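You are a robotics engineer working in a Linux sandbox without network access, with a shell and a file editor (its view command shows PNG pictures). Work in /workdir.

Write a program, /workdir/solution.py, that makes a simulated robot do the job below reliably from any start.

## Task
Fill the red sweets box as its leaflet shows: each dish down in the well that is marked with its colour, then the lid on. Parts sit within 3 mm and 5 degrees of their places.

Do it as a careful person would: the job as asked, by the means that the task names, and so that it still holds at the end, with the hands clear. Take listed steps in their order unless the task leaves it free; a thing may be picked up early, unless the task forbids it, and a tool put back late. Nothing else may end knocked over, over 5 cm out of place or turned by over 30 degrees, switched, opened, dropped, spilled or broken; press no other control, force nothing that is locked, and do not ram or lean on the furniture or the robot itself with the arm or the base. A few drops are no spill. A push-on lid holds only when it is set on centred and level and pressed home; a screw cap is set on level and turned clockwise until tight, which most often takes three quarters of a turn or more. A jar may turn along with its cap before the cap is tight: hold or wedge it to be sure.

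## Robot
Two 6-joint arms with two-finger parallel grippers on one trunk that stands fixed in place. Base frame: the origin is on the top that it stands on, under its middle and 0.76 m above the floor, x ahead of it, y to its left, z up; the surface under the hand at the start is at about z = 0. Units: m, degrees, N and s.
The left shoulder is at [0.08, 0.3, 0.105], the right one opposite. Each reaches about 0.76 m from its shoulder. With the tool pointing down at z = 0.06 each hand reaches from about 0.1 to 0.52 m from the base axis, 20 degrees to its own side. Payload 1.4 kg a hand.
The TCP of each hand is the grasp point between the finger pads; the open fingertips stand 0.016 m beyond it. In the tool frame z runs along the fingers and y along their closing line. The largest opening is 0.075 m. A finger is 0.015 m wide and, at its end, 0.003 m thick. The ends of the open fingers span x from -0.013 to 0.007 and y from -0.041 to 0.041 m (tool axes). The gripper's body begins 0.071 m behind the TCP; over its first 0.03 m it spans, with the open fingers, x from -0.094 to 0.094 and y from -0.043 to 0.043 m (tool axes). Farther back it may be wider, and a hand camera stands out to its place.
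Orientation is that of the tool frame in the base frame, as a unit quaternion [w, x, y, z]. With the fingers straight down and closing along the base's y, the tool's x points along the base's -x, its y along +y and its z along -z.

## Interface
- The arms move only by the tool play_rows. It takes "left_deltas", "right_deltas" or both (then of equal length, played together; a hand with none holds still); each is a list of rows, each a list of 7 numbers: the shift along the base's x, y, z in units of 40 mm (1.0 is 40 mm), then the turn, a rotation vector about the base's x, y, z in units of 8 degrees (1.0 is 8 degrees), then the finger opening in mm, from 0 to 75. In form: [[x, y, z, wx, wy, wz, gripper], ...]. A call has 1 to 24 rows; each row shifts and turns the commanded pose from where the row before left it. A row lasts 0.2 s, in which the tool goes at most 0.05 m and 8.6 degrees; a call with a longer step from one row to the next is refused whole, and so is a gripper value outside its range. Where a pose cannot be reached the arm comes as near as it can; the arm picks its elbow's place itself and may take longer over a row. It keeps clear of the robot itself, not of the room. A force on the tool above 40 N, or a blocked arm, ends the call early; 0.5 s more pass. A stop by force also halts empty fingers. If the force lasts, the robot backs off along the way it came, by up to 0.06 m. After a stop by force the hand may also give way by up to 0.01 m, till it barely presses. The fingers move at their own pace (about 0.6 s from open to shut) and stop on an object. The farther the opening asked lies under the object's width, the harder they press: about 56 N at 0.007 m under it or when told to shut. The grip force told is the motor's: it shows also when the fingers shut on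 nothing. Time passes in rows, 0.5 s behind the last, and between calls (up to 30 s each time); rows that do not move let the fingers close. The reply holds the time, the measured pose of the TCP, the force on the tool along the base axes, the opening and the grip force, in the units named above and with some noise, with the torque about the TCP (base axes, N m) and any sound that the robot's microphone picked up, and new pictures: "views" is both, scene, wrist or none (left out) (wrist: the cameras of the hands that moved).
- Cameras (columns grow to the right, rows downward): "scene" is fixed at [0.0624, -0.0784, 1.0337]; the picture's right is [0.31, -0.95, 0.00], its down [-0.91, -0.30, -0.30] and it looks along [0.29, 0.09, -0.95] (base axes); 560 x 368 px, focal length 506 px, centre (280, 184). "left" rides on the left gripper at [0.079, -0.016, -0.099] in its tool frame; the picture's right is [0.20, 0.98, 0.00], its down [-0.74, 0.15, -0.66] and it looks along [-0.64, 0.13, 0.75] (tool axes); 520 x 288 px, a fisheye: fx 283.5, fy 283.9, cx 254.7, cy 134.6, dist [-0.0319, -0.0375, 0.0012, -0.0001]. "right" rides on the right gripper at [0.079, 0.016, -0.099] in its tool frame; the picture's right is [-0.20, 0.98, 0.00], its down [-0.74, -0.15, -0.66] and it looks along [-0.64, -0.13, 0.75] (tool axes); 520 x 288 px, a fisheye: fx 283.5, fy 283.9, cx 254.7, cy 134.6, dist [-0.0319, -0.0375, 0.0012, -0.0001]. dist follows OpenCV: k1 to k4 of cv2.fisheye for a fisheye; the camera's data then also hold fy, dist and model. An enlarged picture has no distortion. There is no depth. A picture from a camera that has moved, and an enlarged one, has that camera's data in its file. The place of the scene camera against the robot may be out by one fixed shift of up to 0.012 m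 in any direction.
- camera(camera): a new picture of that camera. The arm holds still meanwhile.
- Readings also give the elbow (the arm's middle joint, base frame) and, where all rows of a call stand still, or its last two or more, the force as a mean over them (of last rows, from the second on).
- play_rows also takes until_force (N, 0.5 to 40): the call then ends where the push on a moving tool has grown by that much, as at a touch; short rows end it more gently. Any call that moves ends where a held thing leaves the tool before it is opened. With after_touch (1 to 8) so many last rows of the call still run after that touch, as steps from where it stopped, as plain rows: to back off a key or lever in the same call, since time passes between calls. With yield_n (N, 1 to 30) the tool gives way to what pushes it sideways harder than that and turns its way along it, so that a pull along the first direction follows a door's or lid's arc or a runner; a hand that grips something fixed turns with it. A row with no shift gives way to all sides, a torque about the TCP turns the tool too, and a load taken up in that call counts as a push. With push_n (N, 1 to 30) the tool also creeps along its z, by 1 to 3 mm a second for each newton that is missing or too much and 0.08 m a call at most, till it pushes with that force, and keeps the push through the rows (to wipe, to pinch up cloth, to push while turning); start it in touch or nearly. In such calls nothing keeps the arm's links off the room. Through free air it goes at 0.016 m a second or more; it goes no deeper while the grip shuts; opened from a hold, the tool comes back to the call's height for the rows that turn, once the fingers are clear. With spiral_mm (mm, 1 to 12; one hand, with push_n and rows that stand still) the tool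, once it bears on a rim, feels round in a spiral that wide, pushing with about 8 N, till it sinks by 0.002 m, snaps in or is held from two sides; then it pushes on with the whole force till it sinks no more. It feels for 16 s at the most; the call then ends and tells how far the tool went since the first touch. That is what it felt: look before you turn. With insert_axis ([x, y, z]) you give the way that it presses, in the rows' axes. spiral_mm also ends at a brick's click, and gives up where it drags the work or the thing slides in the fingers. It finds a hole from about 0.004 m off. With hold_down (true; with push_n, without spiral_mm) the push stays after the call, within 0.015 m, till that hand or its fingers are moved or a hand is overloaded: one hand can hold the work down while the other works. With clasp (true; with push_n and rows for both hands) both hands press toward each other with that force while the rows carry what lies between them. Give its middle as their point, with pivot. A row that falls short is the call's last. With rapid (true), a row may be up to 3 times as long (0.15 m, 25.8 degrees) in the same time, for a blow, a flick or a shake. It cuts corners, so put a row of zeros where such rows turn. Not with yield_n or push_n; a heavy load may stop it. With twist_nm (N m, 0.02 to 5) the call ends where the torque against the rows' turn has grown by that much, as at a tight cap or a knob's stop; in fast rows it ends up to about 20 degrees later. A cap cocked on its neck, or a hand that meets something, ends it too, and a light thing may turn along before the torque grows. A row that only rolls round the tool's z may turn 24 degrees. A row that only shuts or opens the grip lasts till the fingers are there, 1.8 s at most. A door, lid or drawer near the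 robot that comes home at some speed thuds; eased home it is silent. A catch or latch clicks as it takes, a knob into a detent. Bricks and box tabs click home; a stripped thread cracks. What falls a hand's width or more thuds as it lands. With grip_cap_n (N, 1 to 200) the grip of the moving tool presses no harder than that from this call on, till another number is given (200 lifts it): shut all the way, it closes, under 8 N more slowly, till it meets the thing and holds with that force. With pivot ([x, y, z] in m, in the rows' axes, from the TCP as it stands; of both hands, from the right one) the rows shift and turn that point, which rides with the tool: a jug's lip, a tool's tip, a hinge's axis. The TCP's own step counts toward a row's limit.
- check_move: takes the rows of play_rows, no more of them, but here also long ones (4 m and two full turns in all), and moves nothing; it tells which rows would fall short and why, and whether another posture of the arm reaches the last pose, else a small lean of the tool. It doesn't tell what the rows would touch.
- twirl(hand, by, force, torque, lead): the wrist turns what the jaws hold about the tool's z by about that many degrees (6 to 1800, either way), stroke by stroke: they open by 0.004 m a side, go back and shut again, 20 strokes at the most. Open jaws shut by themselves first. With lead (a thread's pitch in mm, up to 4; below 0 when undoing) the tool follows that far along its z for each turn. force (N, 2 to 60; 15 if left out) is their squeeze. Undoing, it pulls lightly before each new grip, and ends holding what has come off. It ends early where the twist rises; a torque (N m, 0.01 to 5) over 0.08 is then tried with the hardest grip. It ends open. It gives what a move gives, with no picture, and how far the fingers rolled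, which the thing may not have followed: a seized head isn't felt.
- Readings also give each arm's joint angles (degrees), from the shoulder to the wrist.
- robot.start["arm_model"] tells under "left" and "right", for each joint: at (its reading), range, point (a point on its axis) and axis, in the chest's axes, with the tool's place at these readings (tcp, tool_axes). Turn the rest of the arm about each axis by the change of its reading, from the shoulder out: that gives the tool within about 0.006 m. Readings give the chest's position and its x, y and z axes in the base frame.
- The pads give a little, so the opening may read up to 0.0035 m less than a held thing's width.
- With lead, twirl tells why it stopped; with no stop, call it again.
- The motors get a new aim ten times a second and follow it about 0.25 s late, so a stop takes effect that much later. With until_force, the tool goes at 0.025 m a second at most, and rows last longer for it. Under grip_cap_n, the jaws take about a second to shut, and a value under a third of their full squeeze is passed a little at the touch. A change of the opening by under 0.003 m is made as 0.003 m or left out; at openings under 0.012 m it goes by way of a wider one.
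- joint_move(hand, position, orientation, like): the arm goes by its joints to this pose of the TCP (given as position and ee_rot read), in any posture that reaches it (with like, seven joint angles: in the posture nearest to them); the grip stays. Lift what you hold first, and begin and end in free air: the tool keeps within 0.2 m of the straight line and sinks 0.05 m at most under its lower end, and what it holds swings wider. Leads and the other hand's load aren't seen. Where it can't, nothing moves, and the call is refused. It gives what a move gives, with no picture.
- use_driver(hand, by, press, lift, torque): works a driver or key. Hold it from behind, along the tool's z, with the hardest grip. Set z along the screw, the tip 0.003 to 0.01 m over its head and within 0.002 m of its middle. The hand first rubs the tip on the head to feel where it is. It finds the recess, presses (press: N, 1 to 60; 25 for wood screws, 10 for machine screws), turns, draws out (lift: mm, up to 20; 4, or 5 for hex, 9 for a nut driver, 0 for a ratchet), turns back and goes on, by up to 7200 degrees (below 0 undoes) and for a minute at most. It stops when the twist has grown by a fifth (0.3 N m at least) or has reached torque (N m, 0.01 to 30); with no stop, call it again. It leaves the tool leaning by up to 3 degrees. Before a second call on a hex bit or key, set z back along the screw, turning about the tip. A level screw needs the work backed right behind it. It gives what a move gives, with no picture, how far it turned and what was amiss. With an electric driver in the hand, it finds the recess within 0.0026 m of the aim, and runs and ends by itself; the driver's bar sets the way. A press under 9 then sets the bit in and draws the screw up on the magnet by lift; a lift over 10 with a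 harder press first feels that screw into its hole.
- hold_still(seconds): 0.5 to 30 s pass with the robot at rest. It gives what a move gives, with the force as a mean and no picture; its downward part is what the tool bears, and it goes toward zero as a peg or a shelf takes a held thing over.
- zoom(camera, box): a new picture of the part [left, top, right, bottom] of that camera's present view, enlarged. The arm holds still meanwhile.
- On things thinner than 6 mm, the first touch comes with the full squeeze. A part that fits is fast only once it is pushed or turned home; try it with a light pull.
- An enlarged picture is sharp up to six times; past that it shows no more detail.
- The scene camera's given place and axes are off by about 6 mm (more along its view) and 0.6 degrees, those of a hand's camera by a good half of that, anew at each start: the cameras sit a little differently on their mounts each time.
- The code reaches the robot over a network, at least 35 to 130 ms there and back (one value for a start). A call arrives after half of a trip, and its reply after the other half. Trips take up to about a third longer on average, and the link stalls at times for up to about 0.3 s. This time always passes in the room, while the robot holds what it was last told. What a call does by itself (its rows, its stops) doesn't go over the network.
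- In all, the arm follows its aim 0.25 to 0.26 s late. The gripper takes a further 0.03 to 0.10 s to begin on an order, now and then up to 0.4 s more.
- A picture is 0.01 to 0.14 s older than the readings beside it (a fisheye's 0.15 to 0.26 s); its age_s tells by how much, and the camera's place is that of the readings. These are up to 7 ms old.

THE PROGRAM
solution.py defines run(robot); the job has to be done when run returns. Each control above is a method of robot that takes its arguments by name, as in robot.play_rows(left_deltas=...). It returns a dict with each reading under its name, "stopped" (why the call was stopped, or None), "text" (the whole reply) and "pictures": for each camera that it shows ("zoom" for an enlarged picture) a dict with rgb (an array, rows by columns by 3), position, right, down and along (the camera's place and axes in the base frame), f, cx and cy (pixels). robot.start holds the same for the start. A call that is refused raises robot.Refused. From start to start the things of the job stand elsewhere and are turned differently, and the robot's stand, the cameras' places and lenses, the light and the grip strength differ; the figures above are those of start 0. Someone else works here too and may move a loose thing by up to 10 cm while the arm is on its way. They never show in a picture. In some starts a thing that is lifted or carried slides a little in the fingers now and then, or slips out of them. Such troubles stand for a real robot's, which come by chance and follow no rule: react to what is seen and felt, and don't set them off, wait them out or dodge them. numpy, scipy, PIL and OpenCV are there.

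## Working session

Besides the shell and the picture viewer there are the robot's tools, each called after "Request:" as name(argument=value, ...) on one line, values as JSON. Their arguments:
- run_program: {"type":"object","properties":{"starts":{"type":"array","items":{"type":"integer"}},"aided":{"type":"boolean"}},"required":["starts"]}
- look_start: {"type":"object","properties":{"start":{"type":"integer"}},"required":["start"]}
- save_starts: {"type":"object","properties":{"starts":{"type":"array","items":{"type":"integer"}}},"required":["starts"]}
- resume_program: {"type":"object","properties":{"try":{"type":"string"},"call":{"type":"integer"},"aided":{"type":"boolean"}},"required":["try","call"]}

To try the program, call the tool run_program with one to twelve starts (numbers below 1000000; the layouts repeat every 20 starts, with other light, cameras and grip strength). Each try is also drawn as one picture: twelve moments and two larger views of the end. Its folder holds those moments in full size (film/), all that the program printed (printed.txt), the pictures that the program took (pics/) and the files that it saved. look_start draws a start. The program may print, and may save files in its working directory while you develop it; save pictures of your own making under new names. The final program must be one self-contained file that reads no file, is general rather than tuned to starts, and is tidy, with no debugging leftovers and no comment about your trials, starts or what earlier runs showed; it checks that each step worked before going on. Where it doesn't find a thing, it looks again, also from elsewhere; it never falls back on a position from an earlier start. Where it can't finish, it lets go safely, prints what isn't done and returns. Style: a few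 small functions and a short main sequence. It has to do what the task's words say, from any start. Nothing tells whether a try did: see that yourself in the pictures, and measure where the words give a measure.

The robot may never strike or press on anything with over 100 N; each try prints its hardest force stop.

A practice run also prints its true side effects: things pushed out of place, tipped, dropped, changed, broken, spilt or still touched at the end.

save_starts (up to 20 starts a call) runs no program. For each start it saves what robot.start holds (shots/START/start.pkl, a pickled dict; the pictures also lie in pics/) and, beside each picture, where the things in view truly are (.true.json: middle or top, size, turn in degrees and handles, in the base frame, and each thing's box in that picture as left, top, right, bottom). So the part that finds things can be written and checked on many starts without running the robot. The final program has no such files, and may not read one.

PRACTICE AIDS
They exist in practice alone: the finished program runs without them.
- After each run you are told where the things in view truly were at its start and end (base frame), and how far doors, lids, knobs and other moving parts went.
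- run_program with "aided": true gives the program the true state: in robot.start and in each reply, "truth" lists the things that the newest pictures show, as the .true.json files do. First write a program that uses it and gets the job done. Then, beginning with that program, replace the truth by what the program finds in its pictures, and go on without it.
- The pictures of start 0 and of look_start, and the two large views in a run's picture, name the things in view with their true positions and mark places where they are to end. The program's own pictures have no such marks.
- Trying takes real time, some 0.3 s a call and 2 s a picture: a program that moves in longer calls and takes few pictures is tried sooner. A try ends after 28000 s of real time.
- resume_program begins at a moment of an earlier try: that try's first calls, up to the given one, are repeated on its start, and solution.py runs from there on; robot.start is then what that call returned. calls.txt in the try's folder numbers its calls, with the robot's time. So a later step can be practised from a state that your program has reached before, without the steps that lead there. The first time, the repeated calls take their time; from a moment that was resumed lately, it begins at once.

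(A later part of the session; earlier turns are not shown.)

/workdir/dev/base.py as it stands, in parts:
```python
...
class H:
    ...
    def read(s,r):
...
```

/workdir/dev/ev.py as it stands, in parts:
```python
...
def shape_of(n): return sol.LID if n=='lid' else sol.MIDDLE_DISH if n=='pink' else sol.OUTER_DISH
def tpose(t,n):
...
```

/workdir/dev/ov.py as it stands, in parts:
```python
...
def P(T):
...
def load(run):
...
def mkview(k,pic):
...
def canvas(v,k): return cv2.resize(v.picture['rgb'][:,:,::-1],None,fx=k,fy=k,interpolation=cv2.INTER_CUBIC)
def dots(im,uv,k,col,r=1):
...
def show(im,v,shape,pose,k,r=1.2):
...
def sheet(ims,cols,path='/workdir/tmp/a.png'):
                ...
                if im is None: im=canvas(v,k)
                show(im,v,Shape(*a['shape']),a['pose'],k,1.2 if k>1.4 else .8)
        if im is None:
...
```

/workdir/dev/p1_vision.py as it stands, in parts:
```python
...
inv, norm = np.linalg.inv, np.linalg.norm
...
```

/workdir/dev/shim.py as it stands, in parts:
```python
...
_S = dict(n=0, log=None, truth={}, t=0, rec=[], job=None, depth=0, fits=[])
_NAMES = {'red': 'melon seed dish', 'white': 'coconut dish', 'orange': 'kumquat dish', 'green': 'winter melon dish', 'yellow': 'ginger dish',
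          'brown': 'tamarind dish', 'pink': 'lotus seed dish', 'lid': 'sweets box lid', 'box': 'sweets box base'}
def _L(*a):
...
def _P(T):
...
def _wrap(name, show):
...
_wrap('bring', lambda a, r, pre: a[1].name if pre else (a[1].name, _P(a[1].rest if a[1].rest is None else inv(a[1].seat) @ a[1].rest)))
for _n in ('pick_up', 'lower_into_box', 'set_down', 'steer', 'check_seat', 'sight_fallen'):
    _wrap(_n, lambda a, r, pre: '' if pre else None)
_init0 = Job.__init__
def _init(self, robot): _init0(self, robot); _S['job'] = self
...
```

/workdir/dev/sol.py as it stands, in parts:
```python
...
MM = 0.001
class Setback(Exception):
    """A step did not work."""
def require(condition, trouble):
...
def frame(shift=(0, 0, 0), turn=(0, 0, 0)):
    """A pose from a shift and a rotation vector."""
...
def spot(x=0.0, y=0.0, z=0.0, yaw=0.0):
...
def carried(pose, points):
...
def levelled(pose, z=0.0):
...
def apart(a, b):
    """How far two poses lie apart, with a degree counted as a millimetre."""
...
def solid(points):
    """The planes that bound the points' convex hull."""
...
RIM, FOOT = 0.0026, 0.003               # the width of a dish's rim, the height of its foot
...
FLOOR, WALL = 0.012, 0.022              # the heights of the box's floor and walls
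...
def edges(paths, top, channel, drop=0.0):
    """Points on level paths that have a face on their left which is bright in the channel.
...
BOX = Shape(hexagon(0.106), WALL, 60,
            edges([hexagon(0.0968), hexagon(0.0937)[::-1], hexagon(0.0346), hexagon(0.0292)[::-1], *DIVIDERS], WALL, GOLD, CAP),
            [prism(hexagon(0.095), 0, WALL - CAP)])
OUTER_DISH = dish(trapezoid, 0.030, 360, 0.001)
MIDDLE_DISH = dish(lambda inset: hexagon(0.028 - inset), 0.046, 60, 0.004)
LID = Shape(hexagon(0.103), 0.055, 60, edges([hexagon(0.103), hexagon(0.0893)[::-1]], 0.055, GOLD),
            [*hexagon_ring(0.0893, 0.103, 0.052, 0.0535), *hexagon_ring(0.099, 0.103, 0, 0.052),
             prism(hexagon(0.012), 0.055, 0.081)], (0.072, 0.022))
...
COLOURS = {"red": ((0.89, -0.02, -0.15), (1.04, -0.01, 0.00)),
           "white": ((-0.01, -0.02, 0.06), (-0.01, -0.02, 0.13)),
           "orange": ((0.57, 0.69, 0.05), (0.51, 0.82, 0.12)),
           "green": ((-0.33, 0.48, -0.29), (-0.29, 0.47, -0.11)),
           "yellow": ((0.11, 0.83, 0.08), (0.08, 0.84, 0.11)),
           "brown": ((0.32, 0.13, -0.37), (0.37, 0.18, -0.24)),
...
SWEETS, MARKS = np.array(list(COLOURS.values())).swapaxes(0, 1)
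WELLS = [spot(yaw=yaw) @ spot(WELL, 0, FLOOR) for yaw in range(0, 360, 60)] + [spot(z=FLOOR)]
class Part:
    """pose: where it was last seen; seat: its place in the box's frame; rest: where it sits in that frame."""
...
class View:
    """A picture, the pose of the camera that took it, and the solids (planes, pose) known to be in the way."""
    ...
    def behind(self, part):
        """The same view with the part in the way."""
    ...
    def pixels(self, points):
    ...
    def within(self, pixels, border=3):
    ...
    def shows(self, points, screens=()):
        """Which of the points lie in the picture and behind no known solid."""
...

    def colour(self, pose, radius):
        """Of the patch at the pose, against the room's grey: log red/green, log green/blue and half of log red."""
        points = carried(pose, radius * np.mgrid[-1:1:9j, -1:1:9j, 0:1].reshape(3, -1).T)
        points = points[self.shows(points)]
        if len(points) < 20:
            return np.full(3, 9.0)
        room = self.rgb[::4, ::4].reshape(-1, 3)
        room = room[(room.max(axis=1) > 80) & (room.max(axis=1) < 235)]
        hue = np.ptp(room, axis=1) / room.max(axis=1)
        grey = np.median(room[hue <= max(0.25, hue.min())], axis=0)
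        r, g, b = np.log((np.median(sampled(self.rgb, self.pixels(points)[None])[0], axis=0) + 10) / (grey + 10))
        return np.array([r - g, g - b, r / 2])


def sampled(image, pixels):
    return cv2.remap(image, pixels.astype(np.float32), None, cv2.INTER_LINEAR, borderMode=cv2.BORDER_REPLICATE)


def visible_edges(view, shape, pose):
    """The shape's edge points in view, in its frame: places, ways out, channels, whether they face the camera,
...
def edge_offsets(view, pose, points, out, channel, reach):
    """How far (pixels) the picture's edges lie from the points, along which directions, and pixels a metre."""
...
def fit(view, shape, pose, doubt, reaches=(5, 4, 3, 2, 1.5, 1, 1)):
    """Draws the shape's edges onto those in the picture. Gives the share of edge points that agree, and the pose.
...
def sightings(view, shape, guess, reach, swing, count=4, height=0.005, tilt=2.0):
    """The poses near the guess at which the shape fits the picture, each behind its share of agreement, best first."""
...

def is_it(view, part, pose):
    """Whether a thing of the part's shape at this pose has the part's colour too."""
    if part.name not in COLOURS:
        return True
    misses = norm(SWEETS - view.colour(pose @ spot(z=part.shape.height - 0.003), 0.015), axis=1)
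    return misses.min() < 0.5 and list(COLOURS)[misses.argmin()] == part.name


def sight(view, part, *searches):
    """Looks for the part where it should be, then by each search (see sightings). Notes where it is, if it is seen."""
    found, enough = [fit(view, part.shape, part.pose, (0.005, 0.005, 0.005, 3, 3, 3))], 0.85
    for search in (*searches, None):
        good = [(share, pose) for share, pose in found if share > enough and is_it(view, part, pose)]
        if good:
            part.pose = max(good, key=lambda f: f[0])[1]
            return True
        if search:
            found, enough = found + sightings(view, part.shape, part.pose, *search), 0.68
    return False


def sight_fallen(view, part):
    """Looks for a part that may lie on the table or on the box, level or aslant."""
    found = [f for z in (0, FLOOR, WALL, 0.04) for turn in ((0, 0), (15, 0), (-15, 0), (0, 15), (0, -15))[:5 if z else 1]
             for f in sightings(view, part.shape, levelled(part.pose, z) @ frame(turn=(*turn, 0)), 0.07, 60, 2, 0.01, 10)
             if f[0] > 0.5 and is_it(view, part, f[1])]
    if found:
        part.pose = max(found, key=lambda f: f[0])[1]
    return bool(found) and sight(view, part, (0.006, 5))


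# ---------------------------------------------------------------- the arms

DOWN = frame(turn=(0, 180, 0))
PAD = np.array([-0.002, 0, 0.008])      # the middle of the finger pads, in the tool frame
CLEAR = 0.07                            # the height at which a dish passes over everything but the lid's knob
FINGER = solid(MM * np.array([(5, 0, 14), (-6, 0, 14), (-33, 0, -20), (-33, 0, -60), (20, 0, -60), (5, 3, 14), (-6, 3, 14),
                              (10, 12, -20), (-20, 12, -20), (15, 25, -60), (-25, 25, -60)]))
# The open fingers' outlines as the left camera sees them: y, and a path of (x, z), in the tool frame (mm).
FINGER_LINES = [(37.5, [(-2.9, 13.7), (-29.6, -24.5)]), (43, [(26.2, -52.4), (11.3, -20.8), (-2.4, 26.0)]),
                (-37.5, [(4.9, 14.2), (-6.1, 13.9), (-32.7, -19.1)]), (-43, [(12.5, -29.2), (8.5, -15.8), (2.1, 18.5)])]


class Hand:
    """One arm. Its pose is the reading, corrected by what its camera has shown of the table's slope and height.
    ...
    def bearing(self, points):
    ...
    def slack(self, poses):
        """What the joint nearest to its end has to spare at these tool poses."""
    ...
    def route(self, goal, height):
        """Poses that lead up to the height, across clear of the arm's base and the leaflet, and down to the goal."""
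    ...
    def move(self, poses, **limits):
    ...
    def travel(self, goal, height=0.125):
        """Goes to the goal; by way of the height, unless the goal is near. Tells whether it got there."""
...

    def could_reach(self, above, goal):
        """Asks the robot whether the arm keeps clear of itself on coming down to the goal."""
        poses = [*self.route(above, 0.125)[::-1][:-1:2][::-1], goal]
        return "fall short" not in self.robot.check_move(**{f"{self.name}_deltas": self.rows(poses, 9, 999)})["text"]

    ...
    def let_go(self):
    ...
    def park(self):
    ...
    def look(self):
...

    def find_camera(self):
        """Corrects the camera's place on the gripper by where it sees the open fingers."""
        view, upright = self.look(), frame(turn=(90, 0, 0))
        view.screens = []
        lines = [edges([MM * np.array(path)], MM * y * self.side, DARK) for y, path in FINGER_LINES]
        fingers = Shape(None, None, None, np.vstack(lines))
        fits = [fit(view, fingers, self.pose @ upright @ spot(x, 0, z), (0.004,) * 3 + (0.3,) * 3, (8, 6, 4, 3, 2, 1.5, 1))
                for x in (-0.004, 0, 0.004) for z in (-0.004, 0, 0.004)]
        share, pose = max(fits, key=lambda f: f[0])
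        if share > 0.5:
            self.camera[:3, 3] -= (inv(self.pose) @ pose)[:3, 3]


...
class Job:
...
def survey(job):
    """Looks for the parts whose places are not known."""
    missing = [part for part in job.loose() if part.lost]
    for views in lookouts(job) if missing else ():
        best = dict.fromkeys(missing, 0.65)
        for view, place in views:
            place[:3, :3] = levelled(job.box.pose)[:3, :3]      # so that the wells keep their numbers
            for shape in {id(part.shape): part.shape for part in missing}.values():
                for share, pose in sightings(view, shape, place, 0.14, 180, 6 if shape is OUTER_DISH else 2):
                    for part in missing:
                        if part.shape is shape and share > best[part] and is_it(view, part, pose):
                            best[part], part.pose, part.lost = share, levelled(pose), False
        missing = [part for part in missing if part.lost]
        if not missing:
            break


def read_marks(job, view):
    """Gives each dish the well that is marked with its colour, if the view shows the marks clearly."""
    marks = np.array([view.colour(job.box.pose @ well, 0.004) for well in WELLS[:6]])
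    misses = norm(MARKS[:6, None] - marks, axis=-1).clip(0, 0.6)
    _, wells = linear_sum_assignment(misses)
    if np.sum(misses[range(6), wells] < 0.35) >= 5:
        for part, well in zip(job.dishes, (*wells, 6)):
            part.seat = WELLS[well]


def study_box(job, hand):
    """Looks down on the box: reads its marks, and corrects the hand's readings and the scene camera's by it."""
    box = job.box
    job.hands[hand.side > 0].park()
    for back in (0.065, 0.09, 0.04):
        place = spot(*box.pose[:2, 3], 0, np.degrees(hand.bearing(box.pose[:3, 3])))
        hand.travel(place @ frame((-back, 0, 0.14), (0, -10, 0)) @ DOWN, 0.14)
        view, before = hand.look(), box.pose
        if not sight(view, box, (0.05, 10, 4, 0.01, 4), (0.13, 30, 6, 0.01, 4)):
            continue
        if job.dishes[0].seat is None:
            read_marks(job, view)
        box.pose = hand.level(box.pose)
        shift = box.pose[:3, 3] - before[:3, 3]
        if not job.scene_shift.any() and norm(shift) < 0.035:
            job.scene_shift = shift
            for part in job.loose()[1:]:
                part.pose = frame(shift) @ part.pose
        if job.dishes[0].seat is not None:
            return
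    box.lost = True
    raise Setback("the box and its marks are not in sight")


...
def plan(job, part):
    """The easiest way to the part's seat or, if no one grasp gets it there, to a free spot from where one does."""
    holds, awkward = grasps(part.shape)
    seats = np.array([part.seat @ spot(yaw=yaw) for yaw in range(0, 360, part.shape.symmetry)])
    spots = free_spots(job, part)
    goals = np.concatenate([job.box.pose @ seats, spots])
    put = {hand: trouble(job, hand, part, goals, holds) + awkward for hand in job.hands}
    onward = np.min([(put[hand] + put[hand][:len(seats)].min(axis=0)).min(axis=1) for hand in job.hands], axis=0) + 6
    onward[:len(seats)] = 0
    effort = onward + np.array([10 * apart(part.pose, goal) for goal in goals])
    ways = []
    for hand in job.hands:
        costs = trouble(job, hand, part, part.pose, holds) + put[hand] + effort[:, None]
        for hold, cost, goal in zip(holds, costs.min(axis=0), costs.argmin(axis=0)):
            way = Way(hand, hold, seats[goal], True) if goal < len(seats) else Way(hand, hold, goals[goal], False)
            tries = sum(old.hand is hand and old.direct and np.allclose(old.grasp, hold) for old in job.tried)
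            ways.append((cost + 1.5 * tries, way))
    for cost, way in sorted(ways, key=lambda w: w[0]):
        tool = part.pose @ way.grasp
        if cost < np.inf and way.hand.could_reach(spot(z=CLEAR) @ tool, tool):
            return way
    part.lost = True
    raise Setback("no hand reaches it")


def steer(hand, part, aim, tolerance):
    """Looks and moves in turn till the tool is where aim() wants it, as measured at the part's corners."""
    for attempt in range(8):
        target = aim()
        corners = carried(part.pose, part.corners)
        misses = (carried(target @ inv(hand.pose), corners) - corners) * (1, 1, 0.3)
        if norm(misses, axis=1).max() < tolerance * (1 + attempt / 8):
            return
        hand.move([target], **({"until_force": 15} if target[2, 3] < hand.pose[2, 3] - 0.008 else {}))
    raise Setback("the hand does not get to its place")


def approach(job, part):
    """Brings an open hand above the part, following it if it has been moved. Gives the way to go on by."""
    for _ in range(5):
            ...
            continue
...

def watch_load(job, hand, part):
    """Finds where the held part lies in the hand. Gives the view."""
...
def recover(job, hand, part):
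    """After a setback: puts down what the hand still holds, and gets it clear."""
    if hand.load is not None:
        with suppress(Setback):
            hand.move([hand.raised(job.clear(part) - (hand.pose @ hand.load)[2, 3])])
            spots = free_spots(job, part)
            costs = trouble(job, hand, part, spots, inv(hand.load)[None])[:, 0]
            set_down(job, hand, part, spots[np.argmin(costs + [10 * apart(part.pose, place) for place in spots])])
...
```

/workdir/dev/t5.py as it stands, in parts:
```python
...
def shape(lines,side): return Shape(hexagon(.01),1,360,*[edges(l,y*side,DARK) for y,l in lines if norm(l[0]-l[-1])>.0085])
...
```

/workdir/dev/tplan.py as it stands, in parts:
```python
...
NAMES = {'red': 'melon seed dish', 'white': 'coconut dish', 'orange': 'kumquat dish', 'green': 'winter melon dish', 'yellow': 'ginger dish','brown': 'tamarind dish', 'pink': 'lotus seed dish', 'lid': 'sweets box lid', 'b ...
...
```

```bash
cd /workdir/dev; cat > t14.py <<'E'
from ov import *
F=pickle.load(open('feats.pkl','rb')); np.set_printoptions(precision=2)
def score(f,kind,tol=.6):
    off=f['off']; ok=np.isfinite(off); b=np.clip(np.nanmedian(np.r_[off[ok&~f['fac']],0]),-.4,.4)
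    ag=ok&(np.abs(np.nan_to_num(off)-b)<tol+2*f['lee'])
    S={'pink':MIDDLE_DISH,'lid':LID}.get(kind,OUTER_DISH); pl=solid(S.outline)
    side=(f['pts'][:,:2]@pl[:,:2].T+pl[:,2]).argmax(1); top=f['pts'][:,2]>.01
    sup=[]
    for i in range(len(pl)):
        m=(side==i)&top; n=(m&~f['fac']).sum()
        sup.append(ag[m].sum()/max((m&(ag|~f['fac'])).sum(),1) if m.sum()>=3 else np.nan)
    sup=np.array(sup)
    return np.nanmin(sup),np.nan_to_num(sup).min(),np.nanmean(sup),np.nan_to_num(sup).mean()
for kind in ('zoom','dish','white','pink','lid'):
    t=np.array([score(o[-1],kind) for o in F if o[0]==kind and o[4]]); f=np.array([score(o[-1],kind) for o in F if o[0]==kind and not o[4]])
    for j,nm in enumerate(('minvis','minall','meanvis','meanall')):
        print(kind,nm,len(t),np.percentile(t[:,j],[0,2,10,25,50]),'false',len(f),np.percentile(f[:,j],[50,90,98,100]))
for o in F:
    if o[0] in('dish','white','zoom') and not o[4] and score(o[-1],o[0])[1]>.6: print(o[:6],np.array(score(o[-1],o[0])))
E
python3 t14.py
```

```text
zoom minvis 216 [0.   0.   0.18 0.28 1.  ] false 600 [0.11 0.33 0.54 1.  ]
zoom minall 216 [0.   0.   0.18 0.28 1.  ] false 600 [0.11 0.33 0.54 1.  ]
zoom meanvis 216 [0.43 0.5  0.55 0.62 1.  ] false 600 [0.42 0.71 0.88 1.  ]
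zoom meanall 216 [0.43 0.5  0.55 0.62 1.  ] false 600 [0.42 0.71 0.88 1.  ]
dish minvis 185 [0.   0.42 0.5  0.75 0.88] false 194 [0.2  0.4  0.55 1.  ]
dish minall 185 [0.   0.27 0.5  0.74 0.87] false 194 [0.14 0.38 0.51 1.  ]
dish meanvis 185 [0.68 0.78 0.82 0.9  0.96] false 194 [0.6  0.72 0.81 1.  ]
dish meanall 185 [0.68 0.76 0.81 0.9  0.95] false 194 [0.59 0.7  0.79 1.  ]
white minvis 69 [0.   0.   0.   0.6  0.79] false 74 [0.3  0.46 0.59 1.  ]
white minall 69 [0.   0.   0.   0.   0.75] false 74 [0.25 0.43 0.49 0.53]
white meanvis 69 [0.6  0.63 0.67 0.85 0.92] false 74 [0.66 0.78 0.85 1.  ]
white meanall 69 [0.48 0.61 0.67 0.75 0.87] false 74 [0.61 0.74 0.78 0.79]
pink minvis 13 [0.46 0.46 0.48 0.62 0.69] false 8 [0.31 0.47 0.49 0.5 ]
pink minall 13 [0.46 0.46 0.48 0.62 0.69] false 8 [0.31 0.47 0.49 0.5 ]
pink meanvis 13 [0.8  0.82 0.89 0.91 0.94] false 8 [0.64 0.74 0.79 0.81]
pink meanall 13 [0.8  0.82 0.89 0.91 0.94] false 8 [0.64 0.74 0.79 0.81]
lid minvis 15 [0.89 0.91 0.95 0.99 1.  ] false 21 [0.   0.   0.04 0.04]
lid minall 15 [0. 0. 0. 0. 0.] false 21 [0. 0. 0. 0.]
lid meanvis 15 [0.96 0.97 0.99 1.   1.  ] false 21 [0.48 0.57 0.58 0.58]
lid meanall 15 [0.67 0.67 0.67 0.67 0.8 ] false 21 [0.34 0.38 0.39 0.39]
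('zoom', '010_start1', 0, '', np.False_, np.float64(1.0)) [1. 1. 1. 1.]
('zoom', '010_start4', 0, '', np.False_, np.float64(0.8699186991869918)) [0.63 0.63 0.91 0.91]
('zoom', '010_start4', 0, '', np.False_, np.float64(0.8617886178861789)) [0.63 0.63 0.91 0.91]
('zoom', '010_start5', 0, '', np.False_, np.float64(0.9880952380952381)) [0.93 0.93 0.98 0.98]
('zoom', '010_start5', 0, '', np.False_, np.float64(0.9642857142857143)) [0.67 0.67 0.89 0.89]
('zoom', '008_start1', 0, '', np.False_, np.float64(1.0)) [1. 1. 1. 1.]
('dish', '008_start1', 204, 'green', False, np.float64(0.9532710280373832)) [0.64 0.64 0.87 0.87]
('dish', '008_start1', 564, 'brown', False, np.float64(1.0)) [1. 1. 1. 1.]
('zoom', '008_start5', 0, '', np.False_, np.float64(0.9880952380952381)) [0.93 0.93 0.98 0.98]
('zoom', '008_start5', 0, '', np.False_, np.float64(0.9642857142857143)) [0.67 0.67 0.89 0.89]
```

```bash
cd /workdir/dev; cat > ed.py <<'E'
class Ed:
    def __init__(s,f='/workdir/dev/sol.py'): s.f=f; s.s=open(f).read()
    def rep(s,a,b):
        assert s.s.count(a)==1,(s.s.count(a),a)
        s.s=s.s.replace(a,b)
    def between(s,a,b,new):
        i=s.s.index(a); j=s.s.index(b,i) if b else len(s.s)
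        s.s=s.s[:i]+new+s.s[j:]
    def save(s): open(s.f,'w').write(s.s)
E
python3 - <<'E'
from ed import *
e=Ed()
e.between('    def colour(self, pose, radius):','        room = self.rgb','''    def colour(self, points):
        """At the points, against the room's grey: log red/green, log green/blue and half of log red."""
        points = points[self.shows(points)]
        if len(points) < 20:
            return np.full(3, 9.0)
''')
e.rep('''def sampled(image, pixels):''','''def patch(pose, radius):
    return carried(pose, radius * np.mgrid[-1:1:9j, -1:1:9j, 0:1].reshape(3, -1).T)


def sampled(image, pixels):''')
e.between('def is_it(view','# ---------------------------------------------------------------- the arms','''def sight(view, part, *searches):
    """Looks for the part where it should be, then by each search (see sightings). Notes where it is, if it is seen."""
    best, enough = fit(view, part.shape, part.pose, (0.005, 0.005, 0.005, 3, 3, 3)), 0.85
    for search in searches:
        if best[0] < enough:
            best, enough = max(best, sightings(view, part.shape, part.pose, *search)[0], key=lambda f: f[0]), 0.68
    if best[0] > 0.68:
        part.pose = best[1]
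    return best[0] > 0.68


def weakest_side(view, shape, pose):
    """The share of edge points that agree with the picture on that side of a dish's rim where it is least."""
    points, out, channel, facing, vague = visible_edges(view, shape, pose)
    offset, _, scale = edge_offsets(view, pose, points, out, channel, MM + vague[:, 2])
    agree, sides = np.abs(offset) < 0.7 + vague[:, 2] * scale, solid(shape.outline)
    side = (points[:, :2] @ sides[:, :2].T + sides[:, 2]).argmax(axis=1)
    counted = (agree | ~facing) & (points[:, 2] > FOOT)
    return min(np.sum(agree & counted & (side == i)) / max(np.sum(counted & (side == i)), 4) for i in range(len(sides)))


def is_it(view, part, share, pose):
    """Whether a fit shows this very part. A dish needs all of its sides, a white rim and sweets of its colour."""
    if part.name not in COLOURS or share < 0.7:
        return share > 0.75
    rim = part.shape.edges[part.shape.edges[:, 5] > 0]
    tint = view.colour(carried(pose, rim[:, :3] - np.c_[rim[:, 3:5], 0 * rim[:, 0]] * RIM / 2))[1]
    misses = view.colour(patch(pose @ spot(z=part.shape.height - 0.003), 0.015)) - SWEETS
    misses[:, 2] *= np.where(misses[:, 2] < 0, 0.4, 1)      # it may lie in shade
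    misses = norm(misses, axis=1)
    return (abs(tint) < 0.3 and misses.min() < 0.5 and list(COLOURS)[misses.argmin()] == part.name
            and weakest_side(view, part.shape, pose) > 0.58)


''')
e.rep('''    def could_reach(self, above, goal):
        """Asks the robot whether the arm keeps clear of itself on coming down to the goal."""
        poses = [*self.route(above, 0.125)[::-1][:-1:2][::-1], goal]
''','''    def above(self, goal):
        """The pose from which to come down to the goal; if it can be, one that keeps the goal in the camera's view."""
        back = goal @ spot(0.015, 0, -CLEAR)
        return back if self.slack(back) > 2 and norm(back[:2, 3] - self.base) > 0.18 else spot(z=CLEAR) @ goal

    def could_reach(self, goal):
        """Asks the robot whether the arm keeps clear of itself on coming down to the goal."""
        poses = [*self.route(self.above(goal), 0.125)[::-1][:-1:2][::-1], goal]
''')
e.rep('''    def find_camera(self):''','''    def overlook(self, place, height=0.14):
        """Views of the place from above, from one side after another."""
        ahead = np.degrees(self.bearing(place[:3, 3]))
        poses = [spot(*place[:2, 3], height, ahead + turn) @ frame((-back, 0, 0), (0, lean, 0)) @ DOWN
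                 for back, lean in ((0.065, -10), (0.11, -20), (0.02, 10)) for turn in (0, 50, -50, 100, -100)]
        poses = [pose for pose in poses if self.slack(pose) > 2 and norm(pose[:2, 3] - self.base) > 0.18]
        for pose in poses[::len(poses) // 6 + 1]:
            self.travel(pose, height)
            yield self.look()

    def find_camera(self):''')
e.rep("        best = dict.fromkeys(missing, 0.65)\n","        best = dict.fromkeys(missing, 0.0)\n")
e.rep("sightings(view, shape, place, 0.14, 180, 6 if shape is OUTER_DISH else 2):","sightings(view, shape, place, 0.14, 180, 8 if shape is OUTER_DISH else 3, 0.01, 5):")
e.rep("share > best[part] and is_it(view, part, pose):","share > best[part] and is_it(view, part, share, pose):")
e.rep("view.colour(job.box.pose @ well, 0.004)","view.colour(patch(job.box.pose @ well, 0.004))")
e.rep('''    for back in (0.065, 0.09, 0.04):
        place = spot(*box.pose[:2, 3], 0, np.degrees(hand.bearing(box.pose[:3, 3])))
        hand.travel(place @ frame((-back, 0, 0.14), (0, -10, 0)) @ DOWN, 0.14)
        view, before = hand.look(), box.pose
''','''    for view in hand.overlook(box.pose):
        before = box.pose
''')
e.rep('''        tool = part.pose @ way.grasp
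        if cost < np.inf and way.hand.could_reach(spot(z=CLEAR) @ tool, tool):
''','''        if cost < np.inf and way.hand.could_reach(part.pose @ way.grasp):
''')
e.rep('''        hand.move([target], **({"until''','''        require(hand.slack(target) > 0.7, "the hand does not reach that far")
        hand.move([target], **({"until''')
e.between('def approach(job, part):','def watch_load','''def find_again(job, hand, part):
    """Looks for a part that has been moved or has fallen: it may lie on the table or the box, level or aslant."""
    lies = [(0, 0, 0), *((z, x, y) for x, y in ((0, 0), (15, 0), (-15, 0), (0, 15), (0, -15)) for z in (FLOOR, 0.03))]
    for view in hand.overlook(part.pose, 0.14 + 0.03 * (part is job.lid)):
        view = view.behind(job.box)
        for z, *tilt in lies:
            guess = levelled(part.pose, z) @ frame(turn=(*tilt, 0))
            for share, pose in sightings(view, part.shape, guess, *((0.07, 60, 3) if z else (0.13, 180, 6)), 0.01, 10):
                if is_it(view, part, share, pose):
                    part.pose = pose
                    return
    part.lost = True
    raise Setback("it is not where it was")


def approach(job, part):
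    """Brings an open hand above the part, following it if it has been moved. Gives the way to go on by."""
    sure = False
    for _ in range(6):
        way = plan(job, part)
        hand, before = way.hand, part.pose
        if not hand.levelled:
            study_box(job, hand)
            continue
        job.hands[hand.side > 0].park()
        hand.opening = 68.0
        if not hand.travel(hand.above(part.pose @ way.grasp)):
            job.tried.append(way)
            continue
        view = hand.look().behind(job.box)
        if not (sight(view, part, (0.035, 15)) and (sure or is_it(view, part, 1, part.pose))):
            part.pose = before
            find_again(job, hand, part)
        elif apart(before, part.pose) < 0.02:
            return way
        sure = True
    raise Setback("the hand does not get above it")


''')
e.rep('''    if hand.load is not None:
        part.pose = levelled(hand.pose @ hand.load, WALL)
    if hand.opening == 0 or hand.pose[2, 3] < 0.09:
        hand.let_go()
''','''    if hand.opening == 0:
        part.pose = part.pose if hand.load is None else hand.pose @ hand.load
        hand.let_go()
        with suppress(Setback):
            find_again(job, hand, part)
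''')
e.save()
e=Ed('shim.py')
e.rep("'check_seat', 'sight_fallen'):","'check_seat'):")
e.rep("_init0 = Job.__init__","""_wrap('find_again', lambda a, r, pre: '' if pre else (_P(a[2].pose), _S['truth'].get(_NAMES[a[2].name])))
_is0 = is_it
def is_it(view, part, share, pose):
    ok = _is0(view, part, share, pose)
    if share == 1 and type(share) is int and part.name in COLOURS:
        _L('is_it', part.name, ok, 'weakest %.2f' % weakest_side(view, part.shape, pose), view.colour(patch(pose @ spot(z=part.shape.height - 0.003), 0.015)).round(2).tolist())
    return ok
_look0 = Hand.look
def _look(self):
    v = _look0(self); _S['rec'].append(('sight', dict(n=_S['n'], name='look', ok=False, before=None, pose=None, shape=None, vpose=v.pose, screens=list(v.screens)), v.picture)); return v
Hand.look = _look
_init0 = Job.__init__""")
e.save()
e=Ed('ov.py')
e.rep("                show(im,v,Shape","                if a['shape']: show(im,v,Shape")
e.save()
E
cat > t15.py <<'E'
from ev import *
# replay of the surveys on recorded zooms
import time
for run,lo,hi in (('010_start4',85,94),('010_start4',0,14),('010_start1',0,14),('010_start5',0,14)):
    rec=[r for r in load(run) if r[0]!='sight']; truth={}
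    parts=[Part(n,shape_of(n)) for n in COLOURS]+[Part('lid',LID),Part('box',BOX)]; best={}; t0=time.time()
    for name,a,r in rec[lo:hi]:
        for t in r.get('truth') or []: truth[t['name']]=t
        if name!='zoom': continue
        v=View(r['pictures']['zoom'])
        g=np.mgrid[0:.7:.01,-.6:.6:.01,0:1].reshape(3,-1).T; g=g[norm(v.pixels(g)-np.array(v.rgb.shape[1::-1])/2,axis=1).argmin()]
        for S in (OUTER_DISH,MIDDLE_DISH,LID,BOX):
            for s,p in sightings(v,S,spot(*g),.14,180,8 if S is OUTER_DISH else 3,.01,5):
                for part in parts:
                    if part.shape is S and is_it(v,part,s,p): best.setdefault(part.name,[]).append((round(s,2),round(weakest_side(v,S,p),2),P(p)))
    print(run,lo,time.time()-t0)
    for n in parts:
        t=truth.get(NAMES[n.name]); b=sorted(best.get(n.name,[]),reverse=True); print('  ',n.name,t and (t['centre'],t['yaw']+90),len(b),*[f'{x[0]} {x[1]} {x[2]}' for x in b[:1]+b[1:][-1:]])
E
python3 t15.py; python3 tplan.py | grep -c NONE
```

```text
010_start4 85 13.506483316421509
   red ([0.387, 0.055, 0.027], 60.0) 2 1.0 1.0 (407.0,43.9,12.5 yaw 60.0 tilt -2.4,-1.9) 1.0 1.0 (405.0,43.3,15.8 yaw 60.1 tilt -1.6,-1.0)
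   white ([0.424, 0.113, 0.023], 5.0) 1 0.95 0.86 (442.9,101.8,8.0 yaw 5.0 tilt -5.5,3.2)
   orange ([0.289, 0.201, 0.015], -17.0) 2 1.0 1.0 (305.3,189.1,4.9 yaw -16.9 tilt 0.8,-1.6) 1.0 1.0 (305.1,189.4,5.1 yaw -16.9 tilt 1.0,-1.3)
   green ([0.17, 0.305, 0.015], -3.0) 2 0.99 0.96 (184.8,292.3,4.2 yaw -3.1 tilt 0.6,-1.2) 0.98 0.89 (185.2,292.8,3.3 yaw -3.1 tilt 0.7,-1.7)
   yellow ([0.445, 0.365, 0.015], 5.0) 2 1.0 1.0 (460.8,353.1,5.6 yaw 5.5 tilt 0.2,-1.4) 0.99 0.88 (301.8,-14.5,13.2 yaw -179.5 tilt -1.3,5.7)
   brown ([0.33, 0.353, 0.015], -1.0) 2 1.0 1.0 (346.7,342.0,2.1 yaw -1.1 tilt 0.4,-1.5) 1.0 1.0 (346.4,341.8,2.6 yaw -1.1 tilt 0.2,-1.3)
   pink ([0.47, -0.165, 0.023], 10.0) 2 1.0 1.0 (488.9,-178.3,8.0 yaw 10.3 tilt -0.7,-1.5) 1.0 1.0 (488.6,-178.5,8.3 yaw 10.5 tilt -0.9,-1.4)
   lid ([0.254, -0.254, 0.041], 0.0) 2 1.0 1.0 (273.2,-270.0,2.0 yaw 0.5 tilt -0.5,-0.2) 1.0 0.96 (273.2,-270.0,1.9 yaw 0.5 tilt -0.4,-0.2)
   box ([0.355, 0.0, 0.011], 0.0) 2 0.98 0.79 (369.5,-13.4,12.9 yaw 0.2 tilt -0.3,-0.4) 0.96 0.74 (369.2,-13.4,13.5 yaw 0.2 tilt -0.1,-0.4)
010_start4 0 11.727973937988281
   red ([0.455, 0.198, 0.015], -5.0) 2 1.0 1.0 (473.1,187.5,3.9 yaw -4.3 tilt 0.6,-1.6) 1.0 1.0 (398.6,42.0,2.2 yaw 60.7 tilt 0.6,-2.6)
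   white ([0.169, 0.092, 0.015], 58.0) 3 1.0 1.0 (183.9,79.5,7.6 yaw 58.5 tilt 1.1,-1.6) 0.85 0.61 (335.6,40.9,2.5 yaw 120.1 tilt -2.8,0.7)
   orange ([0.289, 0.201, 0.015], -17.0) 2 1.0 1.0 (305.2,189.4,4.8 yaw -16.9 tilt 1.0,-1.4) 1.0 1.0 (305.1,189.0,5.3 yaw -16.9 tilt 0.8,-1.5)
   green ([0.17, 0.305, 0.015], -3.0) 2 1.0 0.96 (184.7,292.2,4.3 yaw -3.1 tilt 0.6,-1.1) 0.98 0.89 (185.0,292.6,3.7 yaw -3.1 tilt 0.6,-1.7)
   yellow ([0.445, 0.365, 0.015], 5.0) 2 1.0 1.0 (460.8,353.1,5.6 yaw 5.5 tilt 0.3,-1.3) 0.96 0.87 (301.9,-14.6,13.3 yaw -179.5 tilt -1.1,6.0)
   brown ([0.33, 0.353, 0.015], -1.0) 2 1.0 1.0 (346.8,342.1,1.9 yaw -1.1 tilt 0.4,-1.5) 1.0 1.0 (346.6,342.0,2.3 yaw -1.1 tilt 0.3,-1.3)
   pink ([0.47, -0.165, 0.023], 10.0) 2 1.0 1.0 (488.9,-178.4,8.1 yaw 10.2 tilt -0.8,-1.5) 1.0 1.0 (488.6,-178.4,8.4 yaw 10.4 tilt -0.9,-1.4)
   lid ([0.254, -0.254, 0.041], 0.0) 2 1.0 1.0 (273.2,-270.0,1.9 yaw 0.5 tilt -0.5,-0.3) 1.0 0.96 (273.3,-270.1,1.6 yaw 0.5 tilt -0.5,-0.2)
   box ([0.355, 0.0, 0.011], 0.0) 2 1.0 1.0 (369.4,-13.4,13.0 yaw 0.2 tilt -0.3,-0.4) 1.0 1.0 (369.3,-13.5,13.2 yaw 0.2 tilt -0.3,-0.4)
010_start1 0 11.152599811553955
   red ([0.417, 0.199, 0.015], 22.0) 3 1.0 1.0 (405.8,183.8,-7.7 yaw 22.1 tilt 0.1,0.3) 0.96 0.6 (365.4,39.9,-1.4 yaw 60.6 tilt 3.5,-1.0)
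   white ([0.166, 0.056, 0.015], 15.0) 2 1.0 1.0 (154.9,40.5,1.1 yaw 13.8 tilt -3.5,-0.3) 1.0 1.0 (154.9,40.4,1.2 yaw 13.8 tilt -3.4,-0.3)
   orange ([0.182, 0.201, 0.015], 45.0) 2 1.0 1.0 (170.7,187.3,-3.4 yaw 44.8 tilt 0.4,-0.2) 1.0 1.0 (170.6,187.2,-3.2 yaw 44.8 tilt 0.4,-0.1)
   green ([0.265, 0.325, 0.015], 0.0) 1 1.0 1.0 (254.1,310.5,-3.8 yaw -0.1 tilt 0.5,0.1)
   yellow ([0.466, 0.342, 0.015], -15.0) 2 1.0 1.0 (454.1,325.6,-5.8 yaw -15.0 tilt 0.0,0.2) 1.0 1.0 (272.0,-14.8,1.1 yaw 179.9 tilt 0.1,1.8)
   brown ([0.345, 0.34, 0.015], -1.0) 2 1.0 1.0 (335.2,325.3,-7.2 yaw -1.3 tilt 0.3,0.3) 1.0 1.0 (335.1,325.2,-6.9 yaw -1.3 tilt 0.2,0.5)
   pink ([0.47, -0.165, 0.023], 10.0) 1 1.0 1.0 (457.3,-180.2,-4.5 yaw 9.9 tilt -0.5,0.1)
   lid ([0.283, -0.276, 0.041], -11.0) 1 1.0 0.97 (274.6,-293.8,-13.5 yaw -10.7 tilt -0.4,0.9)
   box ([0.355, 0.0, 0.011], 0.0) 2 1.0 1.0 (342.4,-15.0,-4.0 yaw -0.2 tilt -0.4,0.9) 1.0 1.0 (342.3,-14.9,-4.0 yaw -0.2 tilt -0.4,1.0)
010_start5 0 11.161641359329224
   red ([0.466, 0.195, 0.015], -10.0) 2 0.99 1.0 (463.6,185.4,-12.3 yaw -10.0 tilt 0.3,-0.5) 0.99 0.67 (372.6,44.2,-2.9 yaw 61.0 tilt 3.1,-1.0)
   white ([0.139, 0.106, 0.015], 20.0) 1 1.0 1.0 (137.9,94.8,-10.5 yaw 20.3 tilt -1.1,-1.5)
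   orange ([0.348, 0.202, 0.015], 11.0) 3 1.0 1.0 (346.0,191.1,-12.5 yaw 10.3 tilt -1.4,-1.8) 1.0 1.0 (344.8,191.6,-11.4 yaw 10.8 tilt 0.1,-0.5)
   green ([0.203, 0.342, 0.015], 94.0) 1 1.0 1.0 (200.8,331.0,-12.3 yaw 93.8 tilt -0.8,-0.3)
   yellow ([0.46, 0.34, 0.015], -12.0) 2 1.0 1.0 (456.3,328.1,-10.2 yaw -12.1 tilt 0.2,-0.7) 0.99 0.93 (279.4,-10.7,-0.6 yaw -180.0 tilt 0.8,1.6)
   brown ([0.349, 0.334, 0.015], 16.0) 2 1.0 1.0 (346.2,323.0,-13.1 yaw 15.9 tilt -0.1,-0.6) 1.0 1.0 (345.9,322.7,-12.3 yaw 15.9 tilt -0.1,-0.7)
   pink ([0.47, -0.165, 0.023], 10.0) 2 1.0 1.0 (467.9,-174.3,-9.4 yaw 10.1 tilt -0.5,-0.8) 1.0 1.0 (467.7,-174.3,-9.0 yaw 10.1 tilt -0.5,-0.8)
   lid ([0.293, -0.311, 0.041], -16.0) 2 1.0 1.0 (296.2,-324.7,-22.7 yaw -15.9 tilt -0.0,0.1) 0.76 0.0 (333.5,-10.7,1.9 yaw 0.2 tilt -0.2,0.4)
   box ([0.355, 0.0, 0.011], 0.0) 2 1.0 1.0 (352.3,-10.0,-10.3 yaw 0.1 tilt -0.1,0.3) 1.0 0.99 (352.8,-10.0,-11.3 yaw 0.1 tilt -0.3,-0.0)
0
```

```bash
cd /workdir/dev; cat > t16.py <<'E'
from ev import *
np.set_printoptions(precision=2)
ims=[]
for run,guess in (('010_start1',spot(.272,-.0148,.001,180)),('010_start4',spot(.3986,.042,.002,60.7))):
    rec=[r for r in load(run) if r[0]=='zoom'][:8]
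    for name,a,r in rec:
        v=View(r['pictures']['zoom']); uv=v.pixels(guess[:3,3])
        if not v.within(uv,90): continue
        s,p=fit(v,OUTER_DISH,guess,(.01,.01,.01,5,5,5)); print(s,P(p),v.rgb.shape)
        rim=OUTER_DISH.edges[OUTER_DISH.edges[:,5]>0]; pts=carried(p,rim[:,:3]-np.c_[rim[:,3:5],0*rim[:,0]]*RIM/2)
        print(v.colour(pts),v.colour(patch(p@spot(z=.027),.015)))
        k=3; im=canvas(v,k); dots(im,v.pixels(pts),k,(255,255,0),1.2); x,y=(uv*k).astype(int); ims.append(im[max(y-270,0):y+230,max(x-300,0):x+300]); break
sheet(ims,2)
E
python3 t16.py
```

```text
1.0 (271.7,-14.9,1.9 yaw 179.8 tilt 0.3,1.6) (368, 560, 3)
[ 0.31 -0.08 -0.04] [ 0.15  0.59 -0.1 ]
0.9876543209876543 (397.7,41.8,3.0 yaw 60.8 tilt 1.2,-1.9) (368, 560, 3)
[0.2  0.03 0.  ] [ 0.91 -0.   -0.05]
```

View /workdir/tmp/a.png

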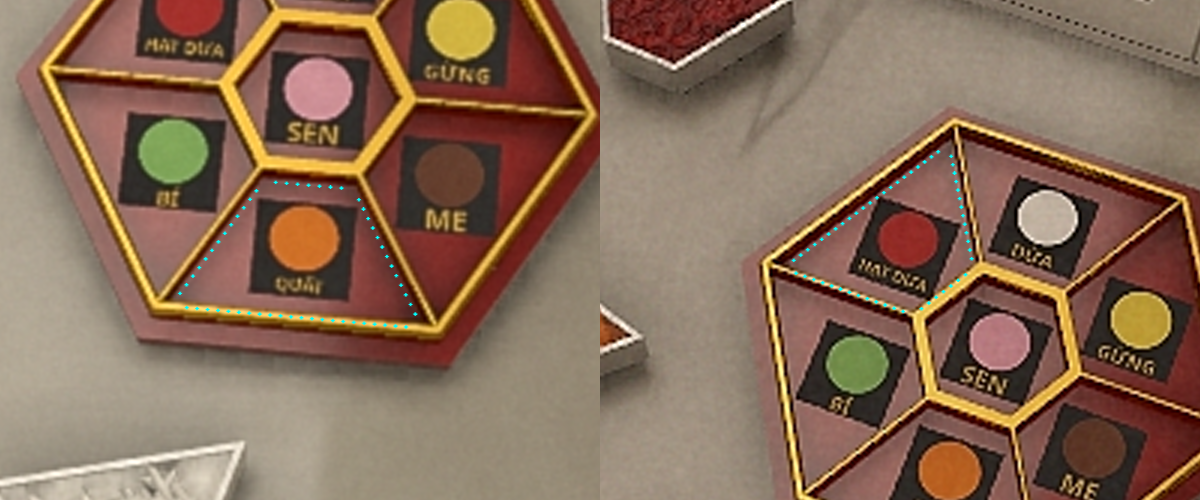

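```bash
cd /workdir/dev; cat > t17.py <<'E'
from ev import *
np.set_printoptions(precision=2)
def inner(v,S,p):
    points, out, channel, facing, vague = visible_edges(v,S,p)
    offset, _, scale = edge_offsets(v, p, points, out, channel, MM + vague[:, 2])
    agree=np.abs(offset) < 0.7 + vague[:, 2] * scale
    m=np.sum(points*out,1)<0
    rim=S.edges[S.edges[:,5]>0]; o=np.c_[rim[:,3:5],0*rim[:,0]]
    a=carried(p,rim[:,:3]-o*RIM/2); b=carried(p,rim[:,:3]+o*.004); ok=v.shows(a)&v.shows(b)
    A,B=(sampled(v.channels,v.pixels(x[ok])[None])[0,:,0] for x in (a,b))
    return [agree[m].mean(),np.percentile((A+10)/(B+10),25),np.median((A+10)/(B+10)),*v.colour(a)]
rows={}
for run in ('010_start4','010_start1','010_start5'):
    truth={}
    for name,a,r in load(run):
        if name!='sight':
            for t in r.get('truth') or []: truth[t['name']]=t
        if name=='zoom':
            v=View(r['pictures']['zoom'])
            for n in COLOURS:
                t=truth[NAMES[n]]; g=tpose(t,n)
                if v.within(v.pixels(g[:3,3]),70):
                    s,p=sightings(v,shape_of(n),g,.03,5,2,.01,5)[0]
                    if s>.85: rows.setdefault('zoom '+('white' if n=='white' else 'col'),[]).append(inner(v,shape_of(n),p))
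            for i,w in enumerate(WELLS):
                g=tpose(truth[NAMES['box']],'box')@w@spot(z=-FLOOR); S=MIDDLE_DISH if i==6 else OUTER_DISH
                if i==6: g=g@spot(z=-.02)
                if v.within(v.pixels(g[:3,3]),70) and not any(norm(np.array(t['centre'][:2])-g[:2,3])<.02 for k,t in truth.items() if 'dish' in k):
                    for s,p in sightings(v,S,g,.03,5,3,.01,5):
                        if s>.7 and weakest_side(v,S,p)>.58: rows.setdefault('zoom well',[]).append(inner(v,S,p))
        if name=='sight' and a['ok'] and a['name'] in COLOURS:
            v=mkview(a,r); S=shape_of(a['name']); tp=tpose(truth[NAMES[a['name']]],a['name'])
            if abs(tp[2,3]-a['pose'][2,3])<.009 and tp[2,3]<.015 and weakest_side(v,S,a['pose'])>.58: rows.setdefault('wrist '+('white' if a['name']=='white' else 'col'),[]).append(inner(v,S,a['pose']))
for k,x in rows.items(): x=np.array(x); print(k,len(x),'min',x.min(0),'med',np.median(x,0),'max',x.max(0))
E
python3 t17.py
```

```text
zoom white 18 min [ 0.84  0.99  1.1  -0.03 -0.08  0.08] med [ 0.94  1.07  1.16 -0.02 -0.05  0.12] max [ 1.    1.23  1.34 -0.01 -0.02  0.24]
zoom well 45 min [ 0.22  0.76  0.85  0.12 -0.09 -0.06] med [ 0.42  0.89  0.98  0.23 -0.04 -0.02] max [0.85 1.05 1.88 0.31 0.59 0.16]
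zoom col 75 min [ 1.    1.35  1.59 -0.05 -0.09  0.13] med [ 1.    3.43  3.91 -0.01 -0.05  0.2 ] max [1.   3.92 4.36 0.02 0.01 0.26]
wrist col 45 min [ 1.    1.36  1.55 -0.05 -0.08 -0.18] med [ 1.    3.28  3.81 -0.02 -0.06  0.11] max [1.   4.3  4.8  0.16 0.02 0.31]
wrist white 11 min [ 0.93  1.17  1.25 -0.04 -0.08  0.01] med [ 1.    1.25  1.39 -0.03 -0.06  0.11] max [1.   1.35 1.6  0.06 0.01 0.18]
```

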